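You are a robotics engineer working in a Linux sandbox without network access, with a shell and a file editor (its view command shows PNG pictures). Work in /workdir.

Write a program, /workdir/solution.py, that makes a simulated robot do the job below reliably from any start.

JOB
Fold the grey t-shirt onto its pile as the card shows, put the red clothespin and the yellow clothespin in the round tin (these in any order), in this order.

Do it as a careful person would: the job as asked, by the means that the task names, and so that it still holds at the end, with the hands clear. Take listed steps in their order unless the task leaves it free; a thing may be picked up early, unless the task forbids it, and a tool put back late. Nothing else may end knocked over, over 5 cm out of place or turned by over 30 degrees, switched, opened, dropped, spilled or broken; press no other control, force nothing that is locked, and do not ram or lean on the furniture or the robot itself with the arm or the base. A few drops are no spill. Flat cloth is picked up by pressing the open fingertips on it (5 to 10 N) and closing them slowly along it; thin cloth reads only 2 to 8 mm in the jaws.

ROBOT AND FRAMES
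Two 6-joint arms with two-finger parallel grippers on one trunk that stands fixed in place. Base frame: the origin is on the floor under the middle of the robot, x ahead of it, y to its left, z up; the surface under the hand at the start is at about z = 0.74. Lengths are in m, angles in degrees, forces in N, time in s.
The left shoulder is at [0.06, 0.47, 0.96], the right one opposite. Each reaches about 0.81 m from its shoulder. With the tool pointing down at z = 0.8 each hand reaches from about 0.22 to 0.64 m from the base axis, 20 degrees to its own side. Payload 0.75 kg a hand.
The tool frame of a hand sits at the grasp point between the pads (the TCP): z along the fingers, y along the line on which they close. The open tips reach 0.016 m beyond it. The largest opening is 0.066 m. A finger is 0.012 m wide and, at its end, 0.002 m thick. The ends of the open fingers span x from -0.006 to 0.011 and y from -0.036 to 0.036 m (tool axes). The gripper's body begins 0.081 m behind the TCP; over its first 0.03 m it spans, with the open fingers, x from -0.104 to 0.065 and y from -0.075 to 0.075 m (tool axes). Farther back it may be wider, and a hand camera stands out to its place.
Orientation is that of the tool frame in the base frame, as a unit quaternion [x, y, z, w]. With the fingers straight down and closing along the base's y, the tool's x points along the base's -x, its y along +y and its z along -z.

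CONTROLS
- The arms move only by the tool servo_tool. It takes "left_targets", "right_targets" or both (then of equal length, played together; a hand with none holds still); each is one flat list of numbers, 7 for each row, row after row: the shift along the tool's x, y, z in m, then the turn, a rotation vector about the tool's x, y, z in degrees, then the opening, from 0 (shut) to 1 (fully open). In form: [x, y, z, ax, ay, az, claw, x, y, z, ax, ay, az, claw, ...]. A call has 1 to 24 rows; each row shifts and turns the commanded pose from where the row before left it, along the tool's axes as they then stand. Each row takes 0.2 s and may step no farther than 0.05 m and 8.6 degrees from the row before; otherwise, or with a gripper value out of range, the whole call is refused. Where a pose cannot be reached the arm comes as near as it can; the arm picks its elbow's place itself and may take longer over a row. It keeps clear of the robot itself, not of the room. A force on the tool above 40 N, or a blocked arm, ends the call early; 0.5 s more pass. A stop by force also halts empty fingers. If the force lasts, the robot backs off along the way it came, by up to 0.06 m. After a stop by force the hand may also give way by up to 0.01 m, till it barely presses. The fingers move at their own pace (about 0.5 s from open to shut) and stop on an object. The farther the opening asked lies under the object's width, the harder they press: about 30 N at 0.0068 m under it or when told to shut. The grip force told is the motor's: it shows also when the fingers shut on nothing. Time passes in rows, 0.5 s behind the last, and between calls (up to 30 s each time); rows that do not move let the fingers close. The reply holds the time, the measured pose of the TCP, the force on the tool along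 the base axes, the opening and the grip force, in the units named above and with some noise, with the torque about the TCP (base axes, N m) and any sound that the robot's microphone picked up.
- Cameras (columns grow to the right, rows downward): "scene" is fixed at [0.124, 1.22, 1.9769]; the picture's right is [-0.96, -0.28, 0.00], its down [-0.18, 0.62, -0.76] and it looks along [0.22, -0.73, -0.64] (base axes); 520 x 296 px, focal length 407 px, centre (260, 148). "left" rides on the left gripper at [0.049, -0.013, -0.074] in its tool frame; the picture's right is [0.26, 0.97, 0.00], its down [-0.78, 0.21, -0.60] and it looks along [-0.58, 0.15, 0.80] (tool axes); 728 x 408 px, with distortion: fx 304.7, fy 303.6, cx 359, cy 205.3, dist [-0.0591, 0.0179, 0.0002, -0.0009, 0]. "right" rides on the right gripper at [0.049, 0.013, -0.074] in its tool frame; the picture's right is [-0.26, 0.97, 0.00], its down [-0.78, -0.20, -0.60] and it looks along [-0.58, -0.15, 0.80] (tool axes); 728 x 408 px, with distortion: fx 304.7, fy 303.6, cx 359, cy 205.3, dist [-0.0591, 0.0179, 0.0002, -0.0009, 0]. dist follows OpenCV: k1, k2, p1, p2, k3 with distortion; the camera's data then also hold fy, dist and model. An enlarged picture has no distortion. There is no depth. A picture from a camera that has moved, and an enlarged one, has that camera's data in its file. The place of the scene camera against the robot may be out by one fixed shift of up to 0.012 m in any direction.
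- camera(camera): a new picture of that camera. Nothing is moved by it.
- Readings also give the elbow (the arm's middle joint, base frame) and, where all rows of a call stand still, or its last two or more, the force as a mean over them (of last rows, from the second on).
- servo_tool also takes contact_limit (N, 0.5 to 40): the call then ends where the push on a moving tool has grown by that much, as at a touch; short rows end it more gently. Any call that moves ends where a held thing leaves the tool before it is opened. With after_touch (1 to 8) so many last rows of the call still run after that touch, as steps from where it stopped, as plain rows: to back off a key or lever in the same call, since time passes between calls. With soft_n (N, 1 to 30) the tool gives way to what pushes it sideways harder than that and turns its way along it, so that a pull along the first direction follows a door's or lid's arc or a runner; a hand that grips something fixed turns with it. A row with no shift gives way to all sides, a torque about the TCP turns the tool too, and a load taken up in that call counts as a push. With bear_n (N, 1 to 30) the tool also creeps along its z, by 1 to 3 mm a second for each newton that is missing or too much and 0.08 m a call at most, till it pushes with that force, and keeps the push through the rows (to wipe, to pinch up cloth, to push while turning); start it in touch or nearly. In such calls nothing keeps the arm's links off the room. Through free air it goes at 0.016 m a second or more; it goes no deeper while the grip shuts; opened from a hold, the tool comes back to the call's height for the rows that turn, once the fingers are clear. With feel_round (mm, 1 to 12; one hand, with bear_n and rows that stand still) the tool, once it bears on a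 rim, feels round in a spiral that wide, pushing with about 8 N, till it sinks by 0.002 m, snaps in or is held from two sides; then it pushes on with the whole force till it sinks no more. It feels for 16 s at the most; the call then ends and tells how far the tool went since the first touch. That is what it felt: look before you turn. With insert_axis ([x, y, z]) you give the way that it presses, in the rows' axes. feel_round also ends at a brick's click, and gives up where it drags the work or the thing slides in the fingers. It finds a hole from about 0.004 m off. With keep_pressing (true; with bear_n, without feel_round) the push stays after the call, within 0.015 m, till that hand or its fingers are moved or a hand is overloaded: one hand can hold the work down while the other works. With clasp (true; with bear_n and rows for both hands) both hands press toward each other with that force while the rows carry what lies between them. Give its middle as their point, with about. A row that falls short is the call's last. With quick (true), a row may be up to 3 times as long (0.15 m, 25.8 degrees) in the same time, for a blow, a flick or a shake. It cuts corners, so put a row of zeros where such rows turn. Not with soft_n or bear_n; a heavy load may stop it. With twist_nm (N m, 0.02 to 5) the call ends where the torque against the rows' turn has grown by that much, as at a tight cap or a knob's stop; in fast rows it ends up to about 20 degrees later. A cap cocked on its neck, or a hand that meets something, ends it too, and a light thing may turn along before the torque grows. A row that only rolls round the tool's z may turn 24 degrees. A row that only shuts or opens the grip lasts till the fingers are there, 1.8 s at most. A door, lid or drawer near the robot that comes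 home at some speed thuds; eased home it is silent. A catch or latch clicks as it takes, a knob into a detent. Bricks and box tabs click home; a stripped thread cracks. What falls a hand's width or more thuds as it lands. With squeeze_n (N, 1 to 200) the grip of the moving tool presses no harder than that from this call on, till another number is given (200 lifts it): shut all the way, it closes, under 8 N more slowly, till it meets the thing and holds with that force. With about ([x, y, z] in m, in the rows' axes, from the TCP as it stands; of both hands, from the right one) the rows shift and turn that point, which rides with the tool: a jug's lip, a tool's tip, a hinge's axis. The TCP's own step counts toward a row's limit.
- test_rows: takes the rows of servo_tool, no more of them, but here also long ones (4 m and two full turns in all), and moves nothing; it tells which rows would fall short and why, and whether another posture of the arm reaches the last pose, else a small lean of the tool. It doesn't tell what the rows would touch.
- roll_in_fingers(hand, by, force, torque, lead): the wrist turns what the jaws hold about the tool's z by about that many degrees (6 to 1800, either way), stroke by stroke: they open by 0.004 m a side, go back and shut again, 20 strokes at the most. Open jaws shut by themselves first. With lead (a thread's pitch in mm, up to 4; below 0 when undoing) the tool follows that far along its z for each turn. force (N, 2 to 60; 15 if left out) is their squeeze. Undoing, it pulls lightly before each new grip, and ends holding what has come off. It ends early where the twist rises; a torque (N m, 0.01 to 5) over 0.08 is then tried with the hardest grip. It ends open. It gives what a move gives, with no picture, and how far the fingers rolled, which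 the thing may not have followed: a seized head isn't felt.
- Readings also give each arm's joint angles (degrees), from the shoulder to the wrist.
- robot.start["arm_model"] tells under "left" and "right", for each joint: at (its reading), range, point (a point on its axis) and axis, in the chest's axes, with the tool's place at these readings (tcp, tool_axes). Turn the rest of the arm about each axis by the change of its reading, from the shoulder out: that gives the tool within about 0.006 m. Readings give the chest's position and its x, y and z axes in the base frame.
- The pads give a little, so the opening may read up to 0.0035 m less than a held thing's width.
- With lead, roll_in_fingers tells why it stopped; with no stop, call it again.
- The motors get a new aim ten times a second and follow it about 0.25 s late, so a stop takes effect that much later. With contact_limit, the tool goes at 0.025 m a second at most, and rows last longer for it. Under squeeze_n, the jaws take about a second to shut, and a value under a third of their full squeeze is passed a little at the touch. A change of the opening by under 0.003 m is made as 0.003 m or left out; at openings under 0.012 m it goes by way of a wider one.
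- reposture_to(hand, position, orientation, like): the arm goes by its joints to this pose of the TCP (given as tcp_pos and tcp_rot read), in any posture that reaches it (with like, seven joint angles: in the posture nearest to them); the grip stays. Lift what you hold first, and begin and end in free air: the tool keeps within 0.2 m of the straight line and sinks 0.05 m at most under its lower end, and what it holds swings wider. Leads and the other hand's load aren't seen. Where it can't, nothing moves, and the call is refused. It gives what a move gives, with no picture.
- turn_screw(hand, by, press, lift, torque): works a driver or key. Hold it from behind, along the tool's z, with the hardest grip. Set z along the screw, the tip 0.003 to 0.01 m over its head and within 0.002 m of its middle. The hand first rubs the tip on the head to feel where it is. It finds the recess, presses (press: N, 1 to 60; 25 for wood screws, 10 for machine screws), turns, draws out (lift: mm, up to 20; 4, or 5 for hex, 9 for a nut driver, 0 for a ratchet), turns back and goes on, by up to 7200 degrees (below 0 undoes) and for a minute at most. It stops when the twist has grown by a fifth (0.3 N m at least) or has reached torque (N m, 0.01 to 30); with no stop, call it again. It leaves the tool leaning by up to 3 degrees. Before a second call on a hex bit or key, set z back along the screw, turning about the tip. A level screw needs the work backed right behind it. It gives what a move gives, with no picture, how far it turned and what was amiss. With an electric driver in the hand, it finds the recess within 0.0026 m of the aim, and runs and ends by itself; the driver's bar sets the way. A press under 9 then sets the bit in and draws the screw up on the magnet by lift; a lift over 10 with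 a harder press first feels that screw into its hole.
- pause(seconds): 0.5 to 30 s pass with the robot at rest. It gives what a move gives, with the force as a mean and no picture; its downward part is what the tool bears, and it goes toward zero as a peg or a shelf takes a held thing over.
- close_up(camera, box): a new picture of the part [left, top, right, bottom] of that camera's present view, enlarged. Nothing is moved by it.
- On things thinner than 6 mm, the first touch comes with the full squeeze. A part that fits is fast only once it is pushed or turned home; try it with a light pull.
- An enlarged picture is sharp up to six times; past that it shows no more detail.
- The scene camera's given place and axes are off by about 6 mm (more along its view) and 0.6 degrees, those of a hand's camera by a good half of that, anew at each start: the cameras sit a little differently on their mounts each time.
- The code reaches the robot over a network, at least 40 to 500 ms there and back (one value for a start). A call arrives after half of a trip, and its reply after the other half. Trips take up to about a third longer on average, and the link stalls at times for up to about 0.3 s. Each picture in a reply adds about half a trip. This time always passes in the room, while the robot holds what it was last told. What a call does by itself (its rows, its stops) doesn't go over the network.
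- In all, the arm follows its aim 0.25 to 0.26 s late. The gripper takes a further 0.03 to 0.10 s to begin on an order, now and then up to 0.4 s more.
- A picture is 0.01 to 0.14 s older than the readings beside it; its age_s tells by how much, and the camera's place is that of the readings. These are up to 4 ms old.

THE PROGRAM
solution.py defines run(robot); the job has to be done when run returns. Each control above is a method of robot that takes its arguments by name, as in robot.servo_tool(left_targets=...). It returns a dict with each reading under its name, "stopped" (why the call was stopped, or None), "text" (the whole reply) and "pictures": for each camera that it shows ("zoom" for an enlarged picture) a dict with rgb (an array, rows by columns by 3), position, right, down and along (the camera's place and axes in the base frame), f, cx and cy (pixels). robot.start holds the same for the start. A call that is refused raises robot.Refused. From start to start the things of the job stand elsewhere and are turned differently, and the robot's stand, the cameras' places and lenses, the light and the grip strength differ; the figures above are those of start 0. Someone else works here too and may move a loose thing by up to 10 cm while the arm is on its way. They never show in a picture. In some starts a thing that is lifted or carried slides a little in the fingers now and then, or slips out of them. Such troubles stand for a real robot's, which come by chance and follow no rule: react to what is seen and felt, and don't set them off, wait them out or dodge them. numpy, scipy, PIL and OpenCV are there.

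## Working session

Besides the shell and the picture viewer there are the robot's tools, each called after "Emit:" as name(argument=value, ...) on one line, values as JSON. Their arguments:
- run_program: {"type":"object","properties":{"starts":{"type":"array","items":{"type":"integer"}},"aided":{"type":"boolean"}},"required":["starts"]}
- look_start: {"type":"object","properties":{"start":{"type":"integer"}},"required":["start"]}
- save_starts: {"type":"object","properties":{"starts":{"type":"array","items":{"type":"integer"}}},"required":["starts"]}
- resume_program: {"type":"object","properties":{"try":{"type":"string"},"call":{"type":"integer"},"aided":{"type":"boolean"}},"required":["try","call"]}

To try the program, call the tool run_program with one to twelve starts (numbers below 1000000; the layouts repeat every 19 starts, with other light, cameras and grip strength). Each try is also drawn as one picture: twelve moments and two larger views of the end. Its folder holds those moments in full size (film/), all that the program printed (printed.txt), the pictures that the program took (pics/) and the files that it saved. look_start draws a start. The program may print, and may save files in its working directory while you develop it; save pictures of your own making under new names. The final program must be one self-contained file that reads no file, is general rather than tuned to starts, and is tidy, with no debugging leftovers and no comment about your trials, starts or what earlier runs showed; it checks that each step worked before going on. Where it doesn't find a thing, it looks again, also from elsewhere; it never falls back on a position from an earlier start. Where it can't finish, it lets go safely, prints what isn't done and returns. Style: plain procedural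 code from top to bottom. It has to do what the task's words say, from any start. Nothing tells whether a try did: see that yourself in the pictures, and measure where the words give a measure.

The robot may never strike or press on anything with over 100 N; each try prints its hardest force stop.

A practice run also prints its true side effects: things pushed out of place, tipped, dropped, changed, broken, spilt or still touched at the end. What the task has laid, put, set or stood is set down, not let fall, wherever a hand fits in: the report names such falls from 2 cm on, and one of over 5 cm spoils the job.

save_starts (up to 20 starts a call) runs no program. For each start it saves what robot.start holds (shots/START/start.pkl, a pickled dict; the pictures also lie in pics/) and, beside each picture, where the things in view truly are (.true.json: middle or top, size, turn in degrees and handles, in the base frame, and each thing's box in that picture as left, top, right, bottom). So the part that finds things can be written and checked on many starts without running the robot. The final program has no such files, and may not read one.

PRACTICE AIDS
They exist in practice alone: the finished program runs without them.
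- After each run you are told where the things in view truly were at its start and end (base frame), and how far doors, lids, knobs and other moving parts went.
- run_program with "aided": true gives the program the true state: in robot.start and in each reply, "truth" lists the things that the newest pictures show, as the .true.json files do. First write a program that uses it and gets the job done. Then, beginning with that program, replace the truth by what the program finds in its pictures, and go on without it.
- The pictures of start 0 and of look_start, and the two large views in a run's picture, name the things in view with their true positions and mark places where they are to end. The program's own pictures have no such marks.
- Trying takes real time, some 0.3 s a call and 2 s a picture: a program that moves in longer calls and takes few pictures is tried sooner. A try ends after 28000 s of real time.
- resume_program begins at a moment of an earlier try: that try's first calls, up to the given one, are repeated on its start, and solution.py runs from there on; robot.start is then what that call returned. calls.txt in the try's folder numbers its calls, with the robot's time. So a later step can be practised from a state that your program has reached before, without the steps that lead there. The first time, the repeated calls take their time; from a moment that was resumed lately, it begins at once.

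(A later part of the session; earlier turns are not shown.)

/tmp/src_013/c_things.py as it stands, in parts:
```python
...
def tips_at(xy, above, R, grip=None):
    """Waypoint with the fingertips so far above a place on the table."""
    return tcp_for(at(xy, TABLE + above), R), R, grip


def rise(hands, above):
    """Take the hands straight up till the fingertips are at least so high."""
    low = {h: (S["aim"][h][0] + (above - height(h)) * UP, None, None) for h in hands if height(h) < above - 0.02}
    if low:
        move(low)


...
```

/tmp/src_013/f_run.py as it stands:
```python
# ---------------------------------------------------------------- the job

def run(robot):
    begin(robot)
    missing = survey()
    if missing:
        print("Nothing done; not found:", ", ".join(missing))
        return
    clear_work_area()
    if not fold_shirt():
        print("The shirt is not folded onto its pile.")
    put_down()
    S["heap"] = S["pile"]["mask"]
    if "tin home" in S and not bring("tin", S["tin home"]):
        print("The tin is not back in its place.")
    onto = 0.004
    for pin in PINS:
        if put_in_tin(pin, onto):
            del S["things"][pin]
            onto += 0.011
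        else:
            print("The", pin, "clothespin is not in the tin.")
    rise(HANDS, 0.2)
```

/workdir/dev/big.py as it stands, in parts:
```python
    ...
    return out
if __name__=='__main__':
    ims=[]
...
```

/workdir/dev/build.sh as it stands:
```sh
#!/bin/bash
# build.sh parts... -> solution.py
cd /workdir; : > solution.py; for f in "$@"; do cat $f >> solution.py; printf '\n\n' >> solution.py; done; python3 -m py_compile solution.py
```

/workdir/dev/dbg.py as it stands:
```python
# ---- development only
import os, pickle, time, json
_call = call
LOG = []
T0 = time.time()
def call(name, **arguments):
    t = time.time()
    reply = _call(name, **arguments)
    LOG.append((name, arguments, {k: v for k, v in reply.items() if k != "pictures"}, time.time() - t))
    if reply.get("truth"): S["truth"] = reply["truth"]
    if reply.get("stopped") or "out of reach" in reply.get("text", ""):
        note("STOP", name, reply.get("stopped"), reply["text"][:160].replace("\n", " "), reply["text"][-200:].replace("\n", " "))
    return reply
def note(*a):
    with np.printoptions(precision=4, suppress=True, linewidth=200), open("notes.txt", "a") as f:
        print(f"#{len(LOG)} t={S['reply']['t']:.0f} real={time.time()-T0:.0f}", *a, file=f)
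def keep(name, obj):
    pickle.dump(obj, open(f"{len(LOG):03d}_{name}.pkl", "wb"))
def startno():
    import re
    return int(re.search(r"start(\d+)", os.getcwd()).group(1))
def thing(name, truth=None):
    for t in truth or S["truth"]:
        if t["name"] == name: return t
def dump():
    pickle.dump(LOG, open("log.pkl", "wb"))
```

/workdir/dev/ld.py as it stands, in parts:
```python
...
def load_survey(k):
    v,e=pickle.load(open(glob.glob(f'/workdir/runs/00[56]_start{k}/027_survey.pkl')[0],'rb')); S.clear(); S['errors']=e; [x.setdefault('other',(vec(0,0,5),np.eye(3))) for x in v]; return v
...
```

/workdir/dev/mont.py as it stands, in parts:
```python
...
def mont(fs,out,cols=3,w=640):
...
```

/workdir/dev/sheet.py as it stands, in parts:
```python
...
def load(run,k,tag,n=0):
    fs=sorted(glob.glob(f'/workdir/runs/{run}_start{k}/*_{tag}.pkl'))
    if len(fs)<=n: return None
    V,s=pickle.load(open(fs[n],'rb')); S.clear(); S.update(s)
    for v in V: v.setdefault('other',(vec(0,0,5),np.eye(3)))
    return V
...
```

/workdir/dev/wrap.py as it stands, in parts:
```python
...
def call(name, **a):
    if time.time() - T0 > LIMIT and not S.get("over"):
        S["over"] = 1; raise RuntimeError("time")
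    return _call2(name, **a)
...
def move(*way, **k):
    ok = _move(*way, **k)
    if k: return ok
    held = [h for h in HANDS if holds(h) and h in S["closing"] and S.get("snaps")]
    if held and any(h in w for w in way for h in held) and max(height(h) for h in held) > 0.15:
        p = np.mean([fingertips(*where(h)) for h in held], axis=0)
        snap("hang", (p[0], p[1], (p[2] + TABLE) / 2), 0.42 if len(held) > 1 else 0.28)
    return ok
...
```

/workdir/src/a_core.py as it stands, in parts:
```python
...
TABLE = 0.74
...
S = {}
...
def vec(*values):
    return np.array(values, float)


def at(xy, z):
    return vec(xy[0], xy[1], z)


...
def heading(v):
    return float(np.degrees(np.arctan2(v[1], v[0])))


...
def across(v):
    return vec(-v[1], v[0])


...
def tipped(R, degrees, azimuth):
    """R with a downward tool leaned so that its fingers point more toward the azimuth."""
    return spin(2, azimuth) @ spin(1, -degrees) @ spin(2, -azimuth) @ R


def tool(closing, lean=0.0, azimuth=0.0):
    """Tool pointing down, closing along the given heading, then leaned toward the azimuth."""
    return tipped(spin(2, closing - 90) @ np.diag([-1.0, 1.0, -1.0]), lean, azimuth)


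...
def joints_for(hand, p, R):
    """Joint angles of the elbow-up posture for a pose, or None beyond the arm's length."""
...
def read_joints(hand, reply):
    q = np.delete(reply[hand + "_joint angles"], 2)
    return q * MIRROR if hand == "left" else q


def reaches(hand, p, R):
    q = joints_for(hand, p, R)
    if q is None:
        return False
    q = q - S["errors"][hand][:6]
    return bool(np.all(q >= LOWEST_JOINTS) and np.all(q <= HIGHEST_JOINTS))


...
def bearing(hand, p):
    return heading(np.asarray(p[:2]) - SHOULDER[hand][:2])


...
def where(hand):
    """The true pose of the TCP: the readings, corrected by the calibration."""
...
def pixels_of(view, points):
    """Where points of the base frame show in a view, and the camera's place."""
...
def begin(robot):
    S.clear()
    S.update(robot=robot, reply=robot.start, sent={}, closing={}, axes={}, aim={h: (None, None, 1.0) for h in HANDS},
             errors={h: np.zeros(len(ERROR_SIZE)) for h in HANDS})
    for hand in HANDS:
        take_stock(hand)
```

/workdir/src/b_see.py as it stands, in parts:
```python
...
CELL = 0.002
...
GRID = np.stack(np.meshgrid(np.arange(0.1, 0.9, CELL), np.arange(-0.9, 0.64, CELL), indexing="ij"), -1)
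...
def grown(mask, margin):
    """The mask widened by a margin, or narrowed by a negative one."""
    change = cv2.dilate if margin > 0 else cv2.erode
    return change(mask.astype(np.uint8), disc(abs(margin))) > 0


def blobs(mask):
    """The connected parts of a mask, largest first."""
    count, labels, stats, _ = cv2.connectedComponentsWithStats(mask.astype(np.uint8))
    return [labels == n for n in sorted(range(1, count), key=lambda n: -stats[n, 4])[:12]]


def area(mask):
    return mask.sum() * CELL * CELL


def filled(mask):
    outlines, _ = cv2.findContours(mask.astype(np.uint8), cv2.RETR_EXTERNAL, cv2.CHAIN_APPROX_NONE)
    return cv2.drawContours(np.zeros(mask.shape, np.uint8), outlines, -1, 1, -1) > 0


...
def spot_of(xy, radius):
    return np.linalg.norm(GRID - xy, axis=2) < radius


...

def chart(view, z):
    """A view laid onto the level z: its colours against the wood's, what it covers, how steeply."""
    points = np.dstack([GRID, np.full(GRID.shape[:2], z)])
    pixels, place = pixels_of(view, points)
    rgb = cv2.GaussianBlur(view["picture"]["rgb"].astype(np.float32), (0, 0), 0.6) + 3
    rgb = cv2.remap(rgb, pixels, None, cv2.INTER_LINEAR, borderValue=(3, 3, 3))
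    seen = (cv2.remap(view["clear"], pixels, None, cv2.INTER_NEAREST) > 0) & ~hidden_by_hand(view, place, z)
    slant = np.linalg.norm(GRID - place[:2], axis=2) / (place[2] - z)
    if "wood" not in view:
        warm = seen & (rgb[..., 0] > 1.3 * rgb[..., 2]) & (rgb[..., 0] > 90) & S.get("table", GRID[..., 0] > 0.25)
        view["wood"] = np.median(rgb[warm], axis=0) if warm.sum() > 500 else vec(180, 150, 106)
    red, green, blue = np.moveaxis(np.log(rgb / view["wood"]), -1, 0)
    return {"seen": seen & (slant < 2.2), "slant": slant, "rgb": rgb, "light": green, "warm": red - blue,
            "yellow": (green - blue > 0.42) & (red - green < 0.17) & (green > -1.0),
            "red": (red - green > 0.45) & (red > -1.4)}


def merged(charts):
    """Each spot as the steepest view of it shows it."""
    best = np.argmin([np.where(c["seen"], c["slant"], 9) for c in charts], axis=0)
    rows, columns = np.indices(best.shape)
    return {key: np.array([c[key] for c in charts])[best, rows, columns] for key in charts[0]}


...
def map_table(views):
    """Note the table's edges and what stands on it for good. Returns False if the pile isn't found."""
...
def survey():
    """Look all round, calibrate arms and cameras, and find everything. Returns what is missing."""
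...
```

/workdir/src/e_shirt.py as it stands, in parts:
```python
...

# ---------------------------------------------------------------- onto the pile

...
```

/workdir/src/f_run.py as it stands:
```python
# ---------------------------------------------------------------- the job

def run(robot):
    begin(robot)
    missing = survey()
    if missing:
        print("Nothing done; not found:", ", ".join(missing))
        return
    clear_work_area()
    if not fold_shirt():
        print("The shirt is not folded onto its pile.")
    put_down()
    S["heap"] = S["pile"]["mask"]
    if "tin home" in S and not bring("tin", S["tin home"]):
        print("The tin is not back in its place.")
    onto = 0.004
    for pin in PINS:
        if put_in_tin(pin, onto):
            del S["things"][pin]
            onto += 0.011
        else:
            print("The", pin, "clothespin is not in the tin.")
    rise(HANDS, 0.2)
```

View /workdir/v/a.png

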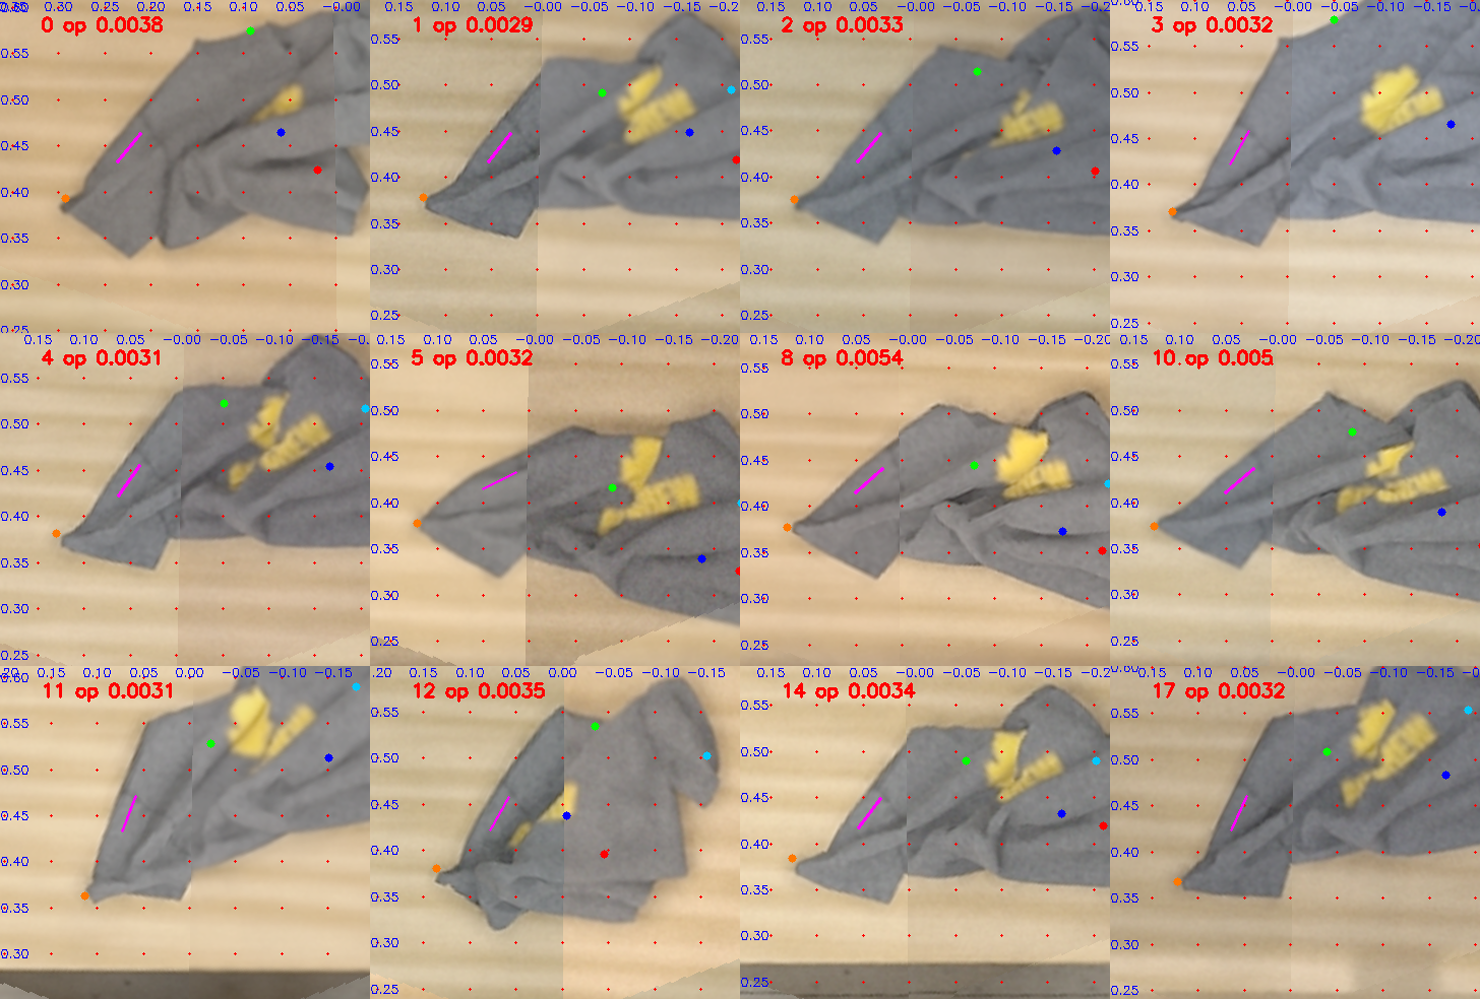

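```bash
cd /workdir && rm -rf old/src016 && cp -r src old/src016 && python - <<'E'
s=open('src/e_shirt.py').read()
i=s.index("# ---------------------------------------------------------------- onto the pile")
open('src/e_shirt.py','w').write(s[:i].rstrip()+"\n")
open('old/pile016.py','w').write(s[i:])
s=open('src/b_see.py').read()
old=s[s.index("    red, green, blue = np.moveaxis(np.log(rgb / view[\"wood\"]), -1, 0)"):s.index("def merged(charts):")]
s=s.replace(old,'''    return {"seen": seen & (slant < 2.2), "slant": slant, "rgb": rgb, **tones(rgb, view["wood"])}


''')
s=s.replace('''def chart(view, z):''','''def tones(rgb, wood):
    """Colours as they compare with the wood's."""
    red, green, blue = np.moveaxis(np.log(rgb / wood), -1, 0)
    return {"light": green, "warm": red - blue, "red": (red - green > 0.45) & (red > -1.4),
            "yellow": (green - blue > 0.42) & (red - green < 0.17) & (green > -1.0)}


def chart(view, z):''')
open('src/b_see.py','w').write(s)
E
git mv 2>/dev/null; mv src/f_run.py src/g_run.py
cat > src/f_pile.py <<'E'
# ---------------------------------------------------------------- looking at the pile

PILE_TOP = 0.041
# Top views of the pile: how far each spot lies to the left of its middle, and toward its collars.
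SIDEWAYS, ALONG = np.meshgrid(np.arange(-0.15, 0.15, CELL), np.arange(-0.16, 0.16, CELL))
LEVELS = np.arange(-0.026, 0.09, 0.002)


def on_pile(sideways, along):
    """The place so far to the left of the pile's middle and so far toward its collars."""
    collar = S["pile"]["collar"]
    return S["pile"]["middle"] + np.multiply.outer(sideways, across(collar)) + np.multiply.outer(along, collar)


def pile_pose(lean, swing):
    """Waypoint from which the right hand's camera sees the pile clear of its fingers."""
    azimuth = bearing("right", S["pile"]["middle"])
    R = tipped(tool(heading(S["pile"]["collar"]) + 105, lean, azimuth), swing, azimuth + 90)
    sight = 0.56 * vec(-0.225, -0.103, 0.969) + vec(0.049, 0.013, -0.074)
    return at(S["pile"]["middle"], TABLE + PILE_TOP) - R @ sight, R, 1.0


def pile_views():
    """Three enlarged pictures of the pile from different sides."""
    rise(["right"], 0.15)
    lean = next((lean for lean in range(0, 30, 2) if all(reaches("right", *pile_pose(lean, swing)[:2])
                                                         for swing in (-11, 11))), 30)
    views = []
    for pose in (pile_pose(lean, 11), pile_pose(lean + 14, 0), pile_pose(lean, -11)):
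        move({"right": pose}, {"rows": 2})
        picture = call("close_up", camera="right", box=[185, 0, 505, 180])["pictures"]["zoom"]
        views.append({"hand": "right", "picture": dict(picture, fy=picture["f"], dist=[0] * 5), "other": where("left"),
                      "joints": read_joints("right", S["reply"]), "clear": np.ones(picture["rgb"].shape[:2], np.uint8)})
    return views
E
cat > dev/x_bare.py <<'E'
def state(): return {k: v for k, v in S.items() if k not in ("robot", "reply", "scene")}
def run(robot):
    begin(robot)
    survey()
    keep("bare", (pile_views(), state()))
    move({"right": tips_at(S["pile"]["middle"], 0.12, tool(0), 0.0)})
    keep("bare", (pile_views(), state()))
    dump()
E
python - <<'E'
exec(open('/workdir/dev/ld.py').read())
for k in range(19):
    V=load_survey(k); map_table(V)
    lean = next((lean for lean in range(0, 30, 2) if all(reaches("right", *pile_pose(lean, swing)[:2]) for swing in (-11, 11))), 30)
    ps=(pile_pose(lean, 11), pile_pose(lean + 14, 0), pile_pose(lean, -11))
    print(k,lean,[reaches('right',*p[:2]) for p in ps],[p[0].round(2) for p in ps],joints_for('right',*ps[1][:2]).round())
E
```

```text
0 6 [True, True, True] [array([ 0.28, -0.54,  1.23]), array([ 0.17, -0.45,  1.19]), array([ 0.28, -0.37,  1.23])] [ 26. -49. 103. -10. 109.   9.]
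1 6 [True, True, True] [array([ 0.23, -0.71,  1.22]), array([ 0.18, -0.58,  1.19]), array([ 0.32, -0.56,  1.24])] [-52. -42. 100.   8. 103. -76.]
2 8 [True, True, True] [array([ 0.28, -0.74,  1.22]), array([ 0.23, -0.61,  1.19]), array([ 0.36, -0.58,  1.24])] [-48. -35.  98.   8.  96. -84.]
3 6 [True, True, True] [array([ 0.27, -0.69,  1.22]), array([ 0.2 , -0.57,  1.2 ]), array([ 0.33, -0.53,  1.24])] [-45. -40.  99.   8. 103. -82.]
4 4 [True, True, True] [array([ 0.23, -0.75,  1.23]), array([ 0.19, -0.61,  1.2 ]), array([ 0.33, -0.61,  1.24])] [-53. -35.  95.   5. 103. -71.]
5 6 [True, True, True] [array([ 0.28, -0.65,  1.23]), array([ 0.21, -0.53,  1.19]), array([ 0.34, -0.49,  1.23])] [-21. -43. 101.  -0. 102. -27.]
6 6 [True, True, True] [array([ 0.28, -0.53,  1.23]), array([ 0.17, -0.45,  1.19]), array([ 0.27, -0.36,  1.23])] [ 27. -50. 103.  -9. 109.   3.]
7 4 [True, True, True] [array([ 0.29, -0.66,  1.23]), array([ 0.22, -0.54,  1.2 ]), array([ 0.35, -0.5 ,  1.24])] [-28. -38.  97.   3. 104. -48.]
8 4 [True, True, True] [array([ 0.25, -0.61,  1.23]), array([ 0.17, -0.5 ,  1.2 ]), array([ 0.3 , -0.44,  1.23])] [-14. -48. 100.  -0. 110. -29.]
9 8 [True, True, True] [array([ 0.34, -0.56,  1.23]), array([ 0.25, -0.46,  1.19]), array([ 0.37, -0.39,  1.22])] [ 10. -40. 102.  -7.  97.  10.]
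10 8 [True, True, True] [array([ 0.24, -0.78,  1.22]), array([ 0.2 , -0.65,  1.19]), array([ 0.34, -0.63,  1.24])] [ -60.  -33.   96.    9.   97. -101.]
11 6 [True, True, True] [array([ 0.34, -0.6 ,  1.23]), array([ 0.25, -0.5 ,  1.19]), array([ 0.36, -0.42,  1.23])] [-11. -39.  99.   2.  99. -41.]
12 4 [True, True, True] [array([ 0.27, -0.6 ,  1.23]), array([ 0.18, -0.5 ,  1.2 ]), array([ 0.29, -0.42,  1.24])] [-19. -48. 100.   4. 110. -48.]
13 6 [True, True, True] [array([ 0.33, -0.6 ,  1.23]), array([ 0.25, -0.49,  1.19]), array([ 0.37, -0.43,  1.23])] [ -2. -39.  99.  -3. 100.  -9.]
14 4 [True, True, True] [array([ 0.31, -0.63,  1.23]), array([ 0.23, -0.52,  1.2 ]), array([ 0.36, -0.46,  1.24])] [-18. -39.  97.   1. 104. -38.]
15 6 [True, True, True] [array([ 0.24, -0.6 ,  1.23]), array([ 0.16, -0.49,  1.19]), array([ 0.29, -0.44,  1.23])] [ -3. -52. 103.  -5. 109. -14.]
16 8 [True, True, True] [array([ 0.39, -0.53,  1.23]), array([ 0.28, -0.45,  1.18]), array([ 0.39, -0.36,  1.22])] [  9. -34.  99.  -3.  93.  -7.]
17 6 [True, True, True] [array([ 0.3 , -0.66,  1.23]), array([ 0.23, -0.54,  1.19]), array([ 0.36, -0.5 ,  1.23])] [-23. -39.  99.   1. 100. -34.]
18 8 [True, True, True] [array([ 0.25, -0.59,  1.23]), array([ 0.17, -0.48,  1.18]), array([ 0.3 , -0.43,  1.22])] [ 16. -52. 106. -12. 107.  11.]
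```

```bash
cd /workdir && dev/build.sh src/[a-f]_*.py dev/dbg.py dev/x_bare.py
```

```text
(no output)
```

Emit:
run_program(starts=[0,1,4,6,8,10,15,16], aided=true)

```text
start 0: the program ran to its end; ended at 55 s after 44 calls; force stops 0; side effects: none; picture: runs/017_start0/film.png
truly, at the start (base frame, m): grey t-shirt middle [0.518, -0.031, 0.766], its own corners (two of the hem, then the upper outer ends) [[0.459, -0.032, 0.746], [0.501, 0.002, 0.742], [0.515, -0.066, 0.741], [0.571, 0.105, 0.747]], the middle of its top edge [0.57, -0.011, 0.742], 20% lying open; red clothespin middle [0.389, 0.09, 0.745], turned 71.0 degrees; tin top [0.56, 0.301, 0.744], turned -118.0 degrees; yellow clothespin middle [0.484, 0.137, 0.745], turned -85.0 degrees; round tin middle [0.56, 0.301, 0.765], turned -118.0 degrees
truly, at the end (base frame, m): grey t-shirt middle [0.518, -0.031, 0.766], its own corners (two of the hem, then the upper outer ends) [[0.459, -0.032, 0.746], [0.501, 0.002, 0.742], [0.515, -0.066, 0.741], [0.571, 0.105, 0.747]], the middle of its top edge [0.57, -0.011, 0.742], 20% lying open; red clothespin middle [0.389, 0.09, 0.745], turned 71.0 degrees; tin top [0.56, 0.301, 0.744], turned -118.0 degrees; yellow clothespin middle [0.484, 0.137, 0.745], turned -85.0 degrees

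start 1: the program ran to its end; ended at 54 s after 44 calls; force stops 0; side effects: none; picture: runs/017_start1/film.png
truly, at the start (base frame, m): grey t-shirt middle [0.507, -0.268, 0.766], its own corners (two of the hem, then the upper outer ends) [[0.451, -0.288, 0.746], [0.48, -0.243, 0.742], [0.515, -0.303, 0.741], [0.515, -0.123, 0.747]], the middle of its top edge [0.55, -0.233, 0.742], 21% lying open; red clothespin middle [0.358, 0.089, 0.745], turned -84.0 degrees; tin top [0.548, 0.172, 0.744], turned -76.0 degrees; yellow clothespin middle [0.259, 0.157, 0.745], turned 145.0 degrees; round tin middle [0.548, 0.172, 0.765], turned -76.0 degrees
truly, at the end (base frame, m): grey t-shirt middle [0.507, -0.268, 0.766], its own corners (two of the hem, then the upper outer ends) [[0.451, -0.288, 0.746], [0.48, -0.243, 0.742], [0.515, -0.303, 0.741], [0.515, -0.123, 0.747]], the middle of its top edge [0.55, -0.233, 0.742], 21% lying open; red clothespin middle [0.358, 0.089, 0.745], turned -84.0 degrees; tin top [0.548, 0.172, 0.744], turned -76.0 degrees; yellow clothespin middle [0.259, 0.157, 0.745], turned 145.0 degrees

start 4: the program ran to its end; ended at 62 s after 44 calls; force stops 0; side effects: none; picture: runs/017_start4/film.png
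truly, at the start (base frame, m): grey t-shirt middle [0.553, -0.329, 0.766], its own corners (two of the hem, then the upper outer ends) [[0.497, -0.352, 0.746], [0.524, -0.305, 0.742], [0.562, -0.363, 0.741], [0.552, -0.183, 0.747]], the middle of its top edge [0.593, -0.291, 0.742], 20% lying open; red clothespin middle [0.349, 0.113, 0.745], turned 78.0 degrees; tin top [0.525, 0.018, 0.744], turned -124.0 degrees; yellow clothespin middle [0.42, -0.115, 0.745], turned -172.0 degrees; round tin middle [0.525, 0.018, 0.765], turned -124.0 degrees
truly, at the end (base frame, m): grey t-shirt middle [0.553, -0.329, 0.766], its own corners (two of the hem, then the upper outer ends) [[0.497, -0.352, 0.746], [0.524, -0.305, 0.742], [0.562, -0.363, 0.741], [0.552, -0.183, 0.747]], the middle of its top edge [0.593, -0.291, 0.742], 20% lying open; red clothespin middle [0.349, 0.113, 0.745], turned 78.0 degrees; tin top [0.525, 0.018, 0.744], turned -124.0 degrees; yellow clothespin middle [0.42, -0.115, 0.745], turned -172.0 degrees

start 6: the program ran to its end; ended at 61 s after 44 calls; force stops 0; side effects: none; picture: runs/017_start6/film.png
truly, at the start (base frame, m): grey t-shirt middle [0.471, -0.2, 0.766], its own corners (two of the hem, then the upper outer ends) [[0.419, -0.229, 0.746], [0.441, -0.18, 0.742], [0.485, -0.233, 0.741], [0.455, -0.055, 0.747]], the middle of its top edge [0.508, -0.158, 0.742], 20% lying open; red clothespin middle [0.265, 0.316, 0.745], turned -11.0 degrees; tin top [0.456, 0.117, 0.744], turned -61.0 degrees; yellow clothespin middle [0.334, 0.075, 0.745], turned 91.0 degrees; round tin middle [0.456, 0.117, 0.765], turned -61.0 degrees; folded grey t-shirt middle [0.419, -0.459, 0.771], turned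 -86.0 degrees; folded grey t-shirt middle [0.418, -0.453, 0.75], turned -89.0 degrees
truly, at the end (base frame, m): grey t-shirt middle [0.471, -0.2, 0.766], its own corners (two of the hem, then the upper outer ends) [[0.419, -0.229, 0.746], [0.441, -0.18, 0.742], [0.485, -0.233, 0.741], [0.455, -0.055, 0.747]], the middle of its top edge [0.508, -0.158, 0.742], 20% lying open; red clothespin middle [0.265, 0.316, 0.745], turned -11.0 degrees; tin top [0.456, 0.117, 0.744], turned -61.0 degrees; yellow clothespin middle [0.334, 0.075, 0.745], turned 91.0 degrees

start 8: the program ran to its end; ended at 61 s after 44 calls; force stops 0; side effects: none; picture: runs/017_start8/film.png
truly, at the start (base frame, m): grey t-shirt middle [0.418, -0.226, 0.766], its own corners (two of the hem, then the upper outer ends) [[0.362, -0.248, 0.746], [0.389, -0.202, 0.742], [0.427, -0.26, 0.741], [0.418, -0.08, 0.747]], the middle of its top edge [0.458, -0.189, 0.742], 20% lying open; red clothespin middle [0.341, 0.11, 0.745], turned 111.0 degrees; tin top [0.547, 0.176, 0.744], turned 56.0 degrees; yellow clothespin middle [0.283, 0.031, 0.745], turned 107.0 degrees; round tin middle [0.547, 0.176, 0.765], turned 56.0 degrees
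truly, at the end (base frame, m): grey t-shirt middle [0.418, -0.226, 0.766], its own corners (two of the hem, then the upper outer ends) [[0.362, -0.248, 0.746], [0.389, -0.202, 0.742], [0.427, -0.26, 0.741], [0.418, -0.08, 0.747]], the middle of its top edge [0.458, -0.189, 0.742], 20% lying open; red clothespin middle [0.341, 0.11, 0.745], turned 111.0 degrees; tin top [0.547, 0.176, 0.744], turned 56.0 degrees; yellow clothespin middle [0.283, 0.031, 0.745], turned 107.0 degrees

start 10: the program ran to its end; ended at 68 s after 44 calls; force stops 0; side effects: none; picture: runs/017_start10/film.png
truly, at the start (base frame, m): grey t-shirt middle [0.441, -0.359, 0.766], its own corners (two of the hem, then the upper outer ends) [[0.382, -0.37, 0.746], [0.418, -0.329, 0.742], [0.444, -0.394, 0.741], [0.47, -0.216, 0.747]], the middle of its top edge [0.488, -0.33, 0.742], 20% lying open; red clothespin middle [0.387, -0.061, 0.745], turned -148.0 degrees; tin top [0.518, 0.034, 0.744], turned -67.0 degrees; yellow clothespin middle [0.267, 0.029, 0.745], turned 36.0 degrees; round tin middle [0.518, 0.034, 0.765], turned -67.0 degrees
truly, at the end (base frame, m): grey t-shirt middle [0.441, -0.359, 0.766], its own corners (two of the hem, then the upper outer ends) [[0.382, -0.37, 0.746], [0.418, -0.329, 0.742], [0.444, -0.394, 0.741], [0.47, -0.216, 0.747]], the middle of its top edge [0.488, -0.33, 0.742], 20% lying open; red clothespin middle [0.387, -0.061, 0.745], turned -148.0 degrees; tin top [0.518, 0.034, 0.744], turned -67.0 degrees; yellow clothespin middle [0.267, 0.029, 0.745], turned 36.0 degrees

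start 15: the program ran to its end; ended at 72 s after 44 calls; force stops 0; side effects: none; picture: runs/017_start15/film.png
truly, at the start (base frame, m): grey t-shirt middle [0.487, -0.145, 0.766], its own corners (two of the hem, then the upper outer ends) [[0.446, -0.188, 0.746], [0.452, -0.134, 0.742], [0.51, -0.171, 0.741], [0.428, -0.011, 0.747]], the middle of its top edge [0.509, -0.094, 0.742], 20% lying open; red clothespin middle [0.473, 0.084, 0.745], turned -177.0 degrees; tin top [0.494, 0.266, 0.744], turned -67.0 degrees; yellow clothespin middle [0.316, 0.286, 0.745], turned -157.0 degrees; round tin middle [0.494, 0.266, 0.765], turned -67.0 degrees
truly, at the end (base frame, m): grey t-shirt middle [0.487, -0.145, 0.766], its own corners (two of the hem, then the upper outer ends) [[0.446, -0.188, 0.746], [0.452, -0.134, 0.742], [0.51, -0.171, 0.741], [0.428, -0.011, 0.747]], the middle of its top edge [0.509, -0.094, 0.742], 20% lying open; red clothespin middle [0.473, 0.084, 0.745], turned -177.0 degrees; tin top [0.494, 0.266, 0.744], turned -67.0 degrees; yellow clothespin middle [0.316, 0.286, 0.745], turned -157.0 degrees

start 16: the program ran to its end; ended at 59 s after 44 calls; force stops 0; side effects: none; picture: runs/017_start16/film.png
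truly, at the start (base frame, m): grey t-shirt middle [0.488, -0.127, 0.766], its own corners (two of the hem, then the upper outer ends) [[0.431, -0.145, 0.746], [0.462, -0.101, 0.742], [0.495, -0.162, 0.741], [0.5, 0.018, 0.747]], the middle of its top edge [0.531, -0.093, 0.742], 20% lying open; red clothespin middle [0.353, 0.315, 0.745], turned 38.0 degrees; tin top [0.597, 0.161, 0.744], turned -80.0 degrees; yellow clothespin middle [0.423, 0.179, 0.745], turned -116.0 degrees; round tin middle [0.597, 0.161, 0.765], turned -80.0 degrees
truly, at the end (base frame, m): grey t-shirt middle [0.488, -0.127, 0.766], its own corners (two of the hem, then the upper outer ends) [[0.431, -0.145, 0.746], [0.462, -0.101, 0.742], [0.495, -0.162, 0.741], [0.5, 0.018, 0.747]], the middle of its top edge [0.531, -0.093, 0.742], 20% lying open; red clothespin middle [0.353, 0.315, 0.745], turned 38.0 degrees; tin top [0.597, 0.161, 0.744], turned -80.0 degrees; yellow clothespin middle [0.423, 0.179, 0.745], turned -116.0 degrees
```

```bash
cd /workdir; cat runs/017_*/notes.txt 2>/dev/null | head; python - <<'E'
import sys; sys.path.insert(0,'/workdir/dev')
from big import *
ims=[]
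for k in (0,1,4,6,8,10,15,16):
  for n in (0,1):
    V=load('017',k,'bare',n)
    offs=[]
    for v in V:
        c=chart(v,TABLE+PILE_TOP); y=c['yellow']&c['seen']&spot_of(S['pile']['middle'],0.125)
        d=GRID[y].mean(0)-S['pile']['middle']; offs.append([d@across(S['pile']['collar']),d@S['pile']['collar'],area(y)])
    t=max([t for t in S['truth'] if 'folded' in t['name']],key=lambda t:t['centre'][2]); d=t['centre'][:2]-S['pile']['middle']
    print(k,np.round(np.array(offs)*1000,1).tolist(),'true top',np.round([d@across(S['pile']['collar'])*1000,d@S['pile']['collar']*1000]))
  if k in (0,4,10,16): ims+=[v['picture']['rgb'][...,::-1].copy() for v in V]
mont(ims,'/workdir/v/a.png',3,500)
E
```

```text
Traceback (most recent call last):
  File "<stdin>", line 11, in <module>
ValueError: max() iterable argument is empty
```

View /workdir/v/a.png

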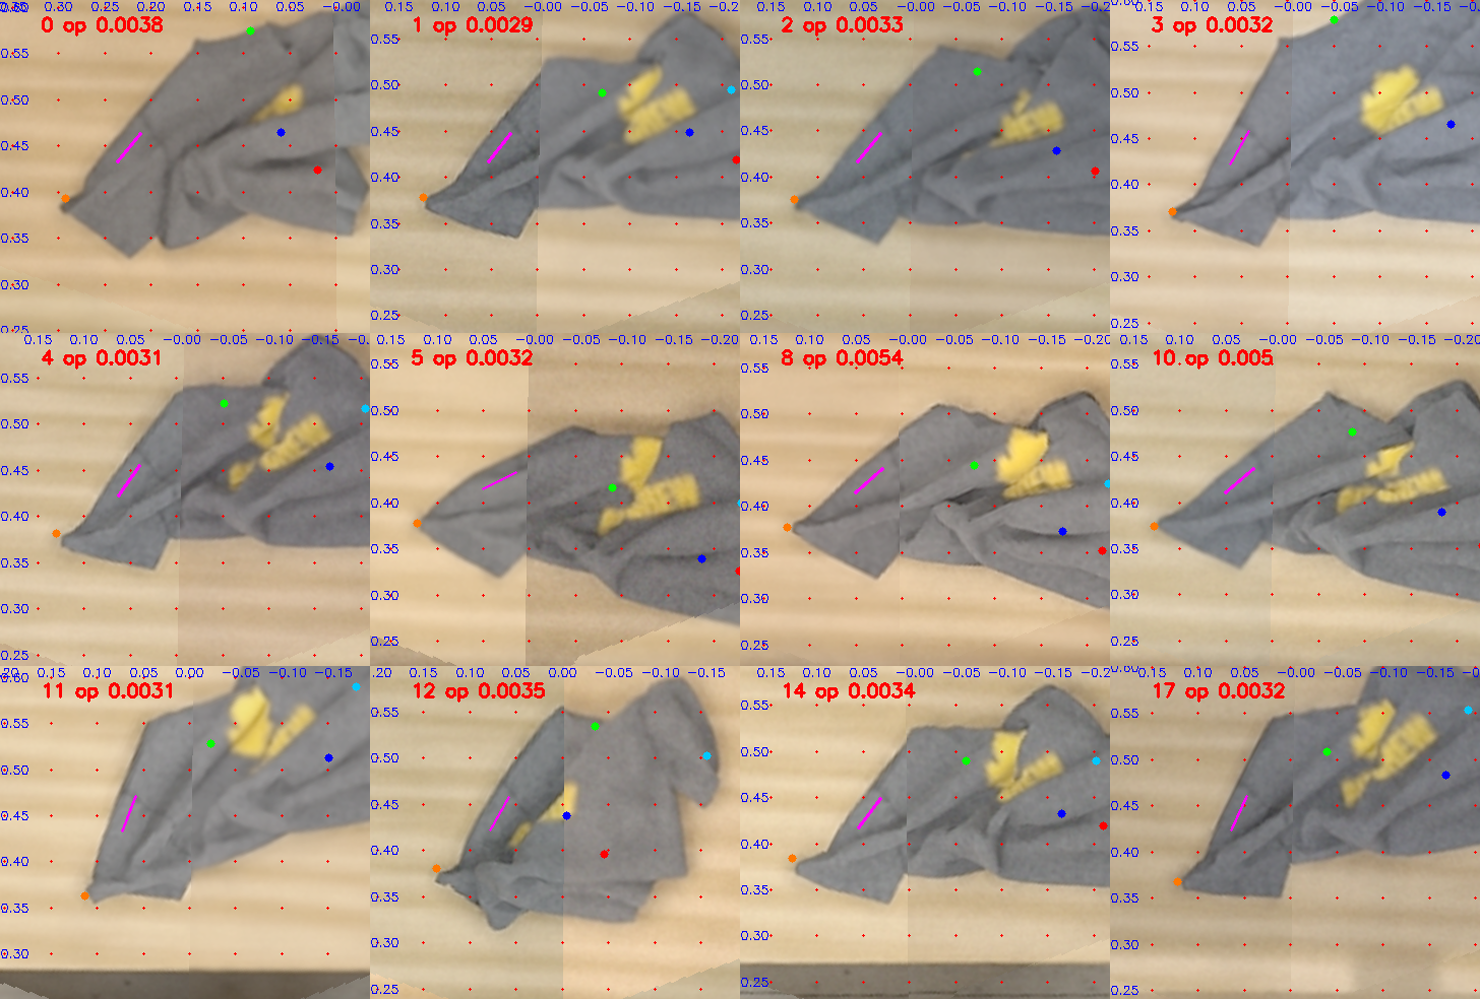

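```bash
cd /workdir && rm v/a.png; cat >> dev/big.py <<'E'
def true_pile(run,k):
    L=pickle.load(open(f'/workdir/runs/{run}_start{k}/log.pkl','rb'))
    return [t for n,a,r,_ in L for t in r.get('truth') or [] if 'folded' in t['name'] and t['centre'][2]>.76]
E
python - <<'E'
import sys; sys.path.insert(0,'/workdir/dev')
from big import *
ims=[]
for k in (0,1,4,6,8,10,15,16):
  for n in (0,1):
    V=load('017',k,'bare',n)
    offs=[]
    for v in V:
        c=chart(v,TABLE+PILE_TOP); y=c['yellow']&c['seen']&spot_of(S['pile']['middle'],0.125)
        d=GRID[y].mean(0)-S['pile']['middle']; offs.append([d@across(S['pile']['collar']),d@S['pile']['collar'],area(y)])
    t=true_pile('017',k)[0]; d=t['centre'][:2]-S['pile']['middle']
    print(k,np.round(np.array(offs)*1000,1).tolist(),'true top',np.round([d@across(S['pile']['collar'])*1000,d@S['pile']['collar']*1000]))
  if k in (0,4,10,16): ims+=[v['picture']['rgb'][...,::-1].copy() for v in V]
mont(ims,'/workdir/v/a.png',3,500)
E
```

```text
0 [[-0.7, -49.7, 6.5], [0.4, -54.7, 6.4], [1.5, -50.3, 6.6]] true top [-3.  4.]
0 [[-0.8, -49.6, 6.4], [-0.2, -54.4, 6.4], [1.4, -50.3, 6.6]] true top [-3.  4.]
1 [[-5.0, -52.4, 6.5], [-5.6, -51.4, 6.7], [-2.8, -51.1, 6.7]] true top [-4.  5.]
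1 [[-5.2, -52.6, 6.6], [-5.7, -51.3, 6.7], [-2.6, -50.9, 6.6]] true top [-4.  5.]
4 [[-3.7, -50.2, 6.7], [-3.2, -47.8, 6.8], [-1.5, -48.5, 6.7]] true top [-2. 14.]
4 [[-4.0, -50.5, 6.7], [-4.3, -48.0, 6.7], [-2.0, -48.9, 6.6]] true top [-2. 14.]
6 [[-0.3, -49.3, 6.5], [-1.5, -52.5, 6.4], [0.2, -49.7, 6.6]] true top [0. 8.]
6 [[-0.3, -49.1, 6.4], [-1.7, -52.5, 6.4], [0.2, -49.6, 6.6]] true top [0. 8.]
8 [[-3.2, -52.2, 6.6], [-3.3, -52.7, 6.7], [-5.0, -53.2, 6.7]] true top [-3.  1.]
8 [[-3.4, -52.5, 6.7], [-3.6, -52.5, 6.6], [-4.9, -53.3, 6.7]] true top [-3.  1.]
10 [[-9.0, -60.7, 6.4], [-7.8, -60.5, 6.4], [-7.8, -58.5, 6.5]] true top [-5. -9.]
10 [[-9.0, -61.2, 6.5], [-7.7, -60.5, 6.4], [-7.3, -59.3, 6.5]] true top [-5. -9.]
15 [[0.1, -48.2, 6.5], [0.7, -50.2, 6.5], [1.1, -48.8, 6.6]] true top [-3.  4.]
15 [[0.3, -48.0, 6.5], [0.8, -50.2, 6.5], [1.1, -48.5, 6.6]] true top [-3.  4.]
16 [[-0.5, -47.8, 6.6], [-0.1, -49.2, 6.5], [0.4, -48.3, 6.6]] true top [-1.  5.]
16 [[-0.6, -47.9, 6.6], [-0.3, -49.8, 6.5], [0.3, -48.2, 6.6]] true top [-1.  5.]
```

View /workdir/v/a.png

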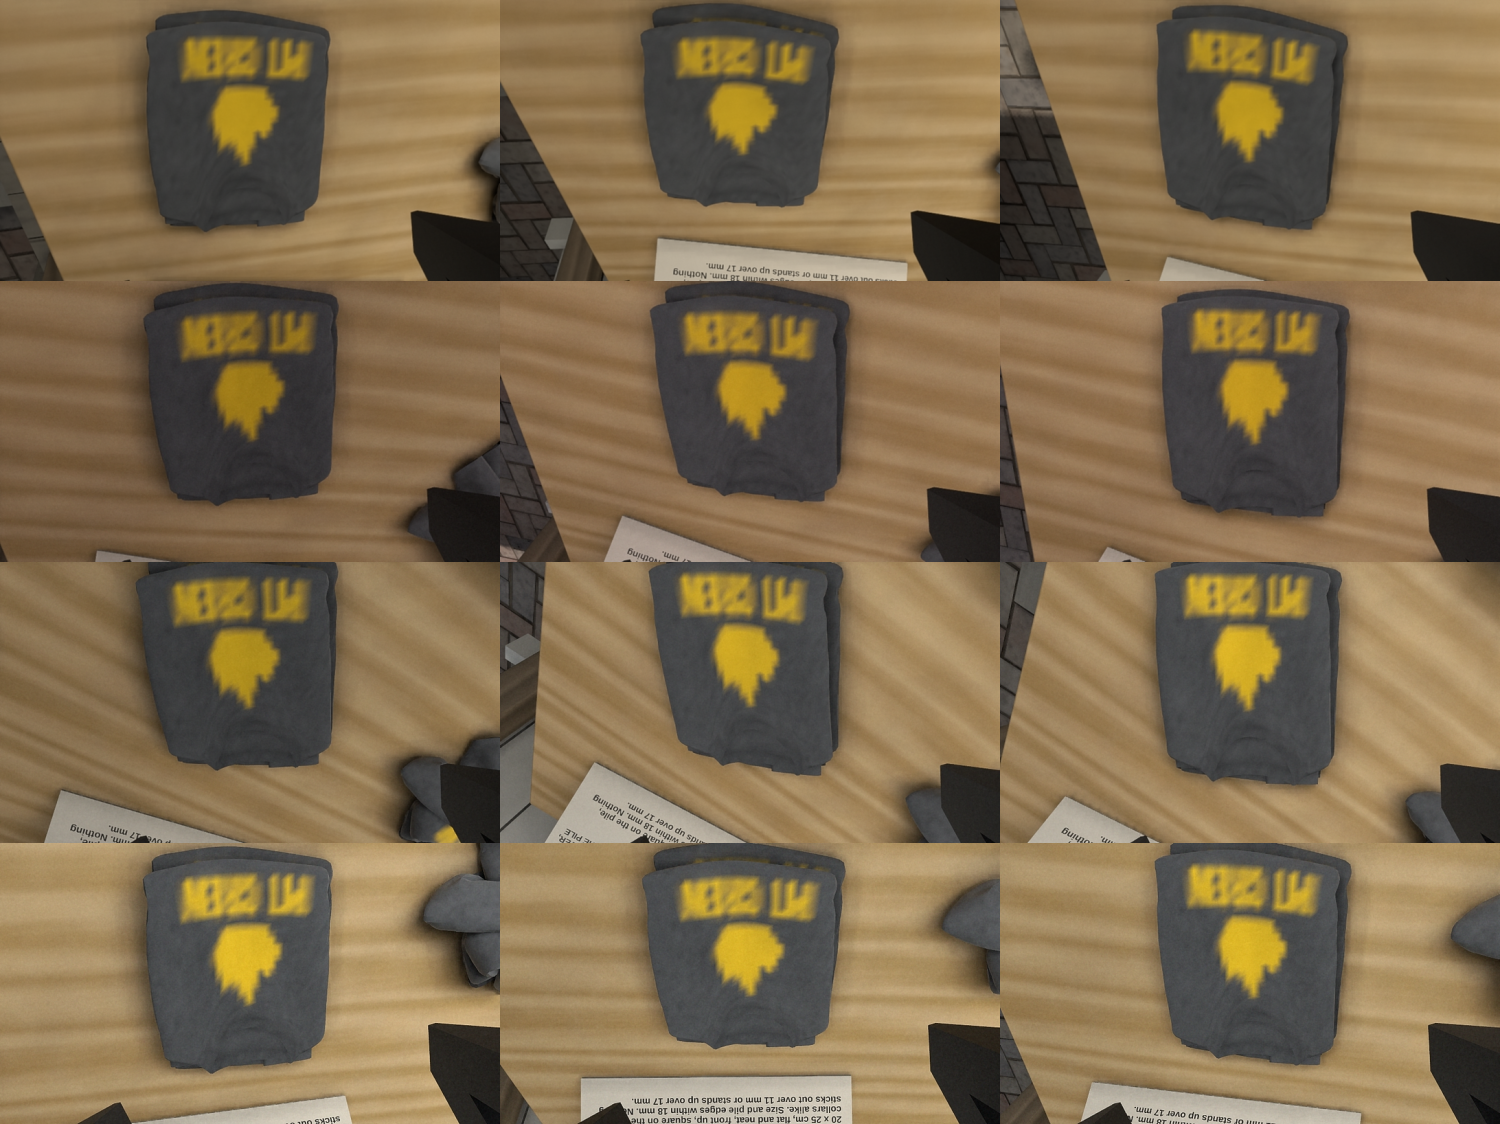

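```bash
cd /workdir && python - <<'E'
s=open('src/f_pile.py').read()
s=s.replace('''return at(S["pile"]["middle"], TABLE + PILE_TOP) - R @ sight, R, 1.0''','''return at(on_pile(0, -0.018), TABLE + PILE_TOP) - R @ sight, R, 1.0''')
s+='''

def register_pile(views):
    """Note by how much each view misplaces the bare pile, going by its print."""
    S["misplaced"] = []
    for view in views:
        mark = chart(view, TABLE + PILE_TOP)["yellow"] & spot_of(on_pile(0, -0.04), 0.11)
        S["misplaced"].append(GRID[mark].mean(0) - on_pile(0, -0.054) if area(mark) > 0.004 else np.zeros(2))


def seen_at_levels(view, offset):
    """A view laid onto each level over the pile: the grain that it shows, and where it shows cloth and print."""
    rgb = view["picture"]["rgb"].astype(np.float32) + 3
    grain = np.log(rgb.mean(2))
    grain = cv2.GaussianBlur(grain, (0, 0), 1.4) - cv2.GaussianBlur(grain, (0, 0), 4.5)
    grain /= np.sqrt(cv2.GaussianBlur(grain * grain, (0, 0), 4.0) + 1e-5)
    chart(view, TABLE)
    c = tones(cv2.GaussianBlur(rgb, (0, 0), 1.0), view["wood"])
    cloth = grown(grown(((c["warm"] < -0.3) & (c["light"] < -0.25)) | c["yellow"], 0.012), -0.012)
    image, xy = np.dstack([grain, cloth, c["yellow"]]).astype(np.float32), on_pile(SIDEWAYS, ALONG) + offset
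    pixels = [pixels_of(view, np.dstack([xy, np.full(ALONG.shape, TABLE + PILE_TOP + z)]))[0] for z in LEVELS]
    return np.array([cv2.remap(image, p, None, cv2.INTER_LINEAR, borderValue=(0, 0.7, 0)) for p in pixels])


def smoothest(cost):
    """For each spot the cheapest level, where steps to the neighbours cost extra (semi-global matching)."""
    total = np.zeros_like(cost)
    for axis, way in itertools.product((0, 1), (1, -1)):
        path = np.zeros_like(cost.swapaxes(0, axis)[0])
        for line, sums in zip(cost.swapaxes(0, axis)[::way], total.swapaxes(0, axis)[::way]):
            path = np.minimum(path - path.min(1, keepdims=True), 2.5)
            wide = np.pad(path, ((0, 0), (2, 2)), mode="edge")
            path = line + np.min([path, wide[:, 1:-3] + 0.15, wide[:, 3:-1] + 0.15, wide[:, :-4] + 0.4, wide[:, 4:] + 0.4], 0)
            sums += path
    return total.argmin(2)


def relief(views):
    """Top views of the pile, from the level at which the views agree: height, cloth and print."""
    grain, cloth, mark = np.moveaxis([seen_at_levels(*pair) for pair in zip(views, S["misplaced"])], -1, 0)
    match = np.mean([a * b for a, b in itertools.combinations(grain, 2)], axis=0)
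    match = np.array([cv2.GaussianBlur(level, (0, 0), 2.0) for level in match])
    inside = (cloth.min(0) > 0.5) & (cloth.max(0) > 0.9)
    cost = np.where(inside, -np.minimum(match, 0.8), 1.0)
    cost[0] = -0.15
    level = cv2.medianBlur(smoothest(np.moveaxis(cost, 0, -1)).astype(np.uint8), 5)
    body = filled(blobs(grown(grown(level > 0, -0.006), 0.006) | (np.hypot(SIDEWAYS, ALONG) < 0.05))[0])
    mark = np.take_along_axis(mark.mean(0), level[None].astype(int), 0)[0] > 0.5
    return {"height": np.where(body, LEVELS[level], LEVELS[0]), "cloth": body, "print": mark & body}
'''
open('src/f_pile.py','w').write(s)
E
cat > dev/st3.py <<'E'
import sys,pickle,time; sys.path.insert(0,'/workdir/dev')
from big import *
def tiles(V,r,label=''):
    xy=on_pile(SIDEWAYS,ALONG)+S['misplaced'][0]; H=np.where(r['cloth'],r['height'],0)
    rgb=cv2.remap(V[0]['picture']['rgb'],pixels_of(V[0],np.dstack([xy,H+TABLE+PILE_TOP]))[0],None,cv2.INTER_LINEAR)
    hm=cv2.applyColorMap(np.clip((r['height']+.026)/.1*255,0,255).astype(np.uint8),cv2.COLORMAP_TURBO)
    hm[r['print']&~grown(r['print'],-.002)]=0
    out=[]
    for im in ((255*(rgb[...,::-1]/255)**.7).astype(np.uint8),hm):
        im=cv2.resize(im[::-1,::-1],None,fx=2,fy=2,interpolation=cv2.INTER_CUBIC).copy()
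        cv2.rectangle(im,px(.1075,.122),px(-.1075,-.122),(255,255,255),1); out.append(im)
    cv2.putText(out[0],str(label),(3,16),0,.55,(0,0,255),2)
    return out
def px(s,a): return int(round((.149-s)*1000)),int(round((.159-a)*1000))
if __name__=='__main__':
    ims=[]
    for k in (0,1,4,6,8,10,15,16):
        V=load('017',k,'bare',0); register_pile(V); m=S['misplaced']; V=load('017',k,'bare',1); S['misplaced']=m
        t=time.time(); r=relief(V); c=r['cloth']
        print(k,round(time.time()-t,1),np.percentile(r['height'][grown(c,-.015)],(2,50,98)),SIDEWAYS[c].min(),SIDEWAYS[c].max(),ALONG[c].min(),ALONG[c].max())
        ims+=tiles(V,r,k)
    mont(ims,'/workdir/v/a.png',6,250)
E
python dev/st3.py
```

```text
0 0.6 [-0.014 -0.002  0.002] -0.10799999999999996 0.10000000000000023 -0.13599999999999998 0.12200000000000025
1 0.5 [-0.008 -0.002  0.002] -0.10599999999999996 0.10600000000000023 -0.12599999999999997 0.12000000000000025
4 0.6 [-0.008 -0.002  0.004] -0.10599999999999996 0.10600000000000023 -0.12599999999999997 0.12000000000000025
6 0.5 [-0.012 -0.004  0.002] -0.10399999999999995 0.10200000000000023 -0.12999999999999998 0.12000000000000025
8 0.5 [-0.01  -0.002  0.002] -0.10399999999999995 0.10600000000000023 -0.12599999999999997 0.12200000000000025
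10 0.5 [-0.01  -0.002  0.004] -0.10799999999999996 0.10600000000000023 -0.11599999999999996 0.11800000000000024
15 0.5 [-0.012 -0.002  0.004] -0.10599999999999996 0.10200000000000023 -0.12999999999999998 0.12200000000000025
16 0.5 [-0.01  -0.004  0.002] -0.10599999999999996 0.10200000000000023 -0.12999999999999998 0.12200000000000025
```

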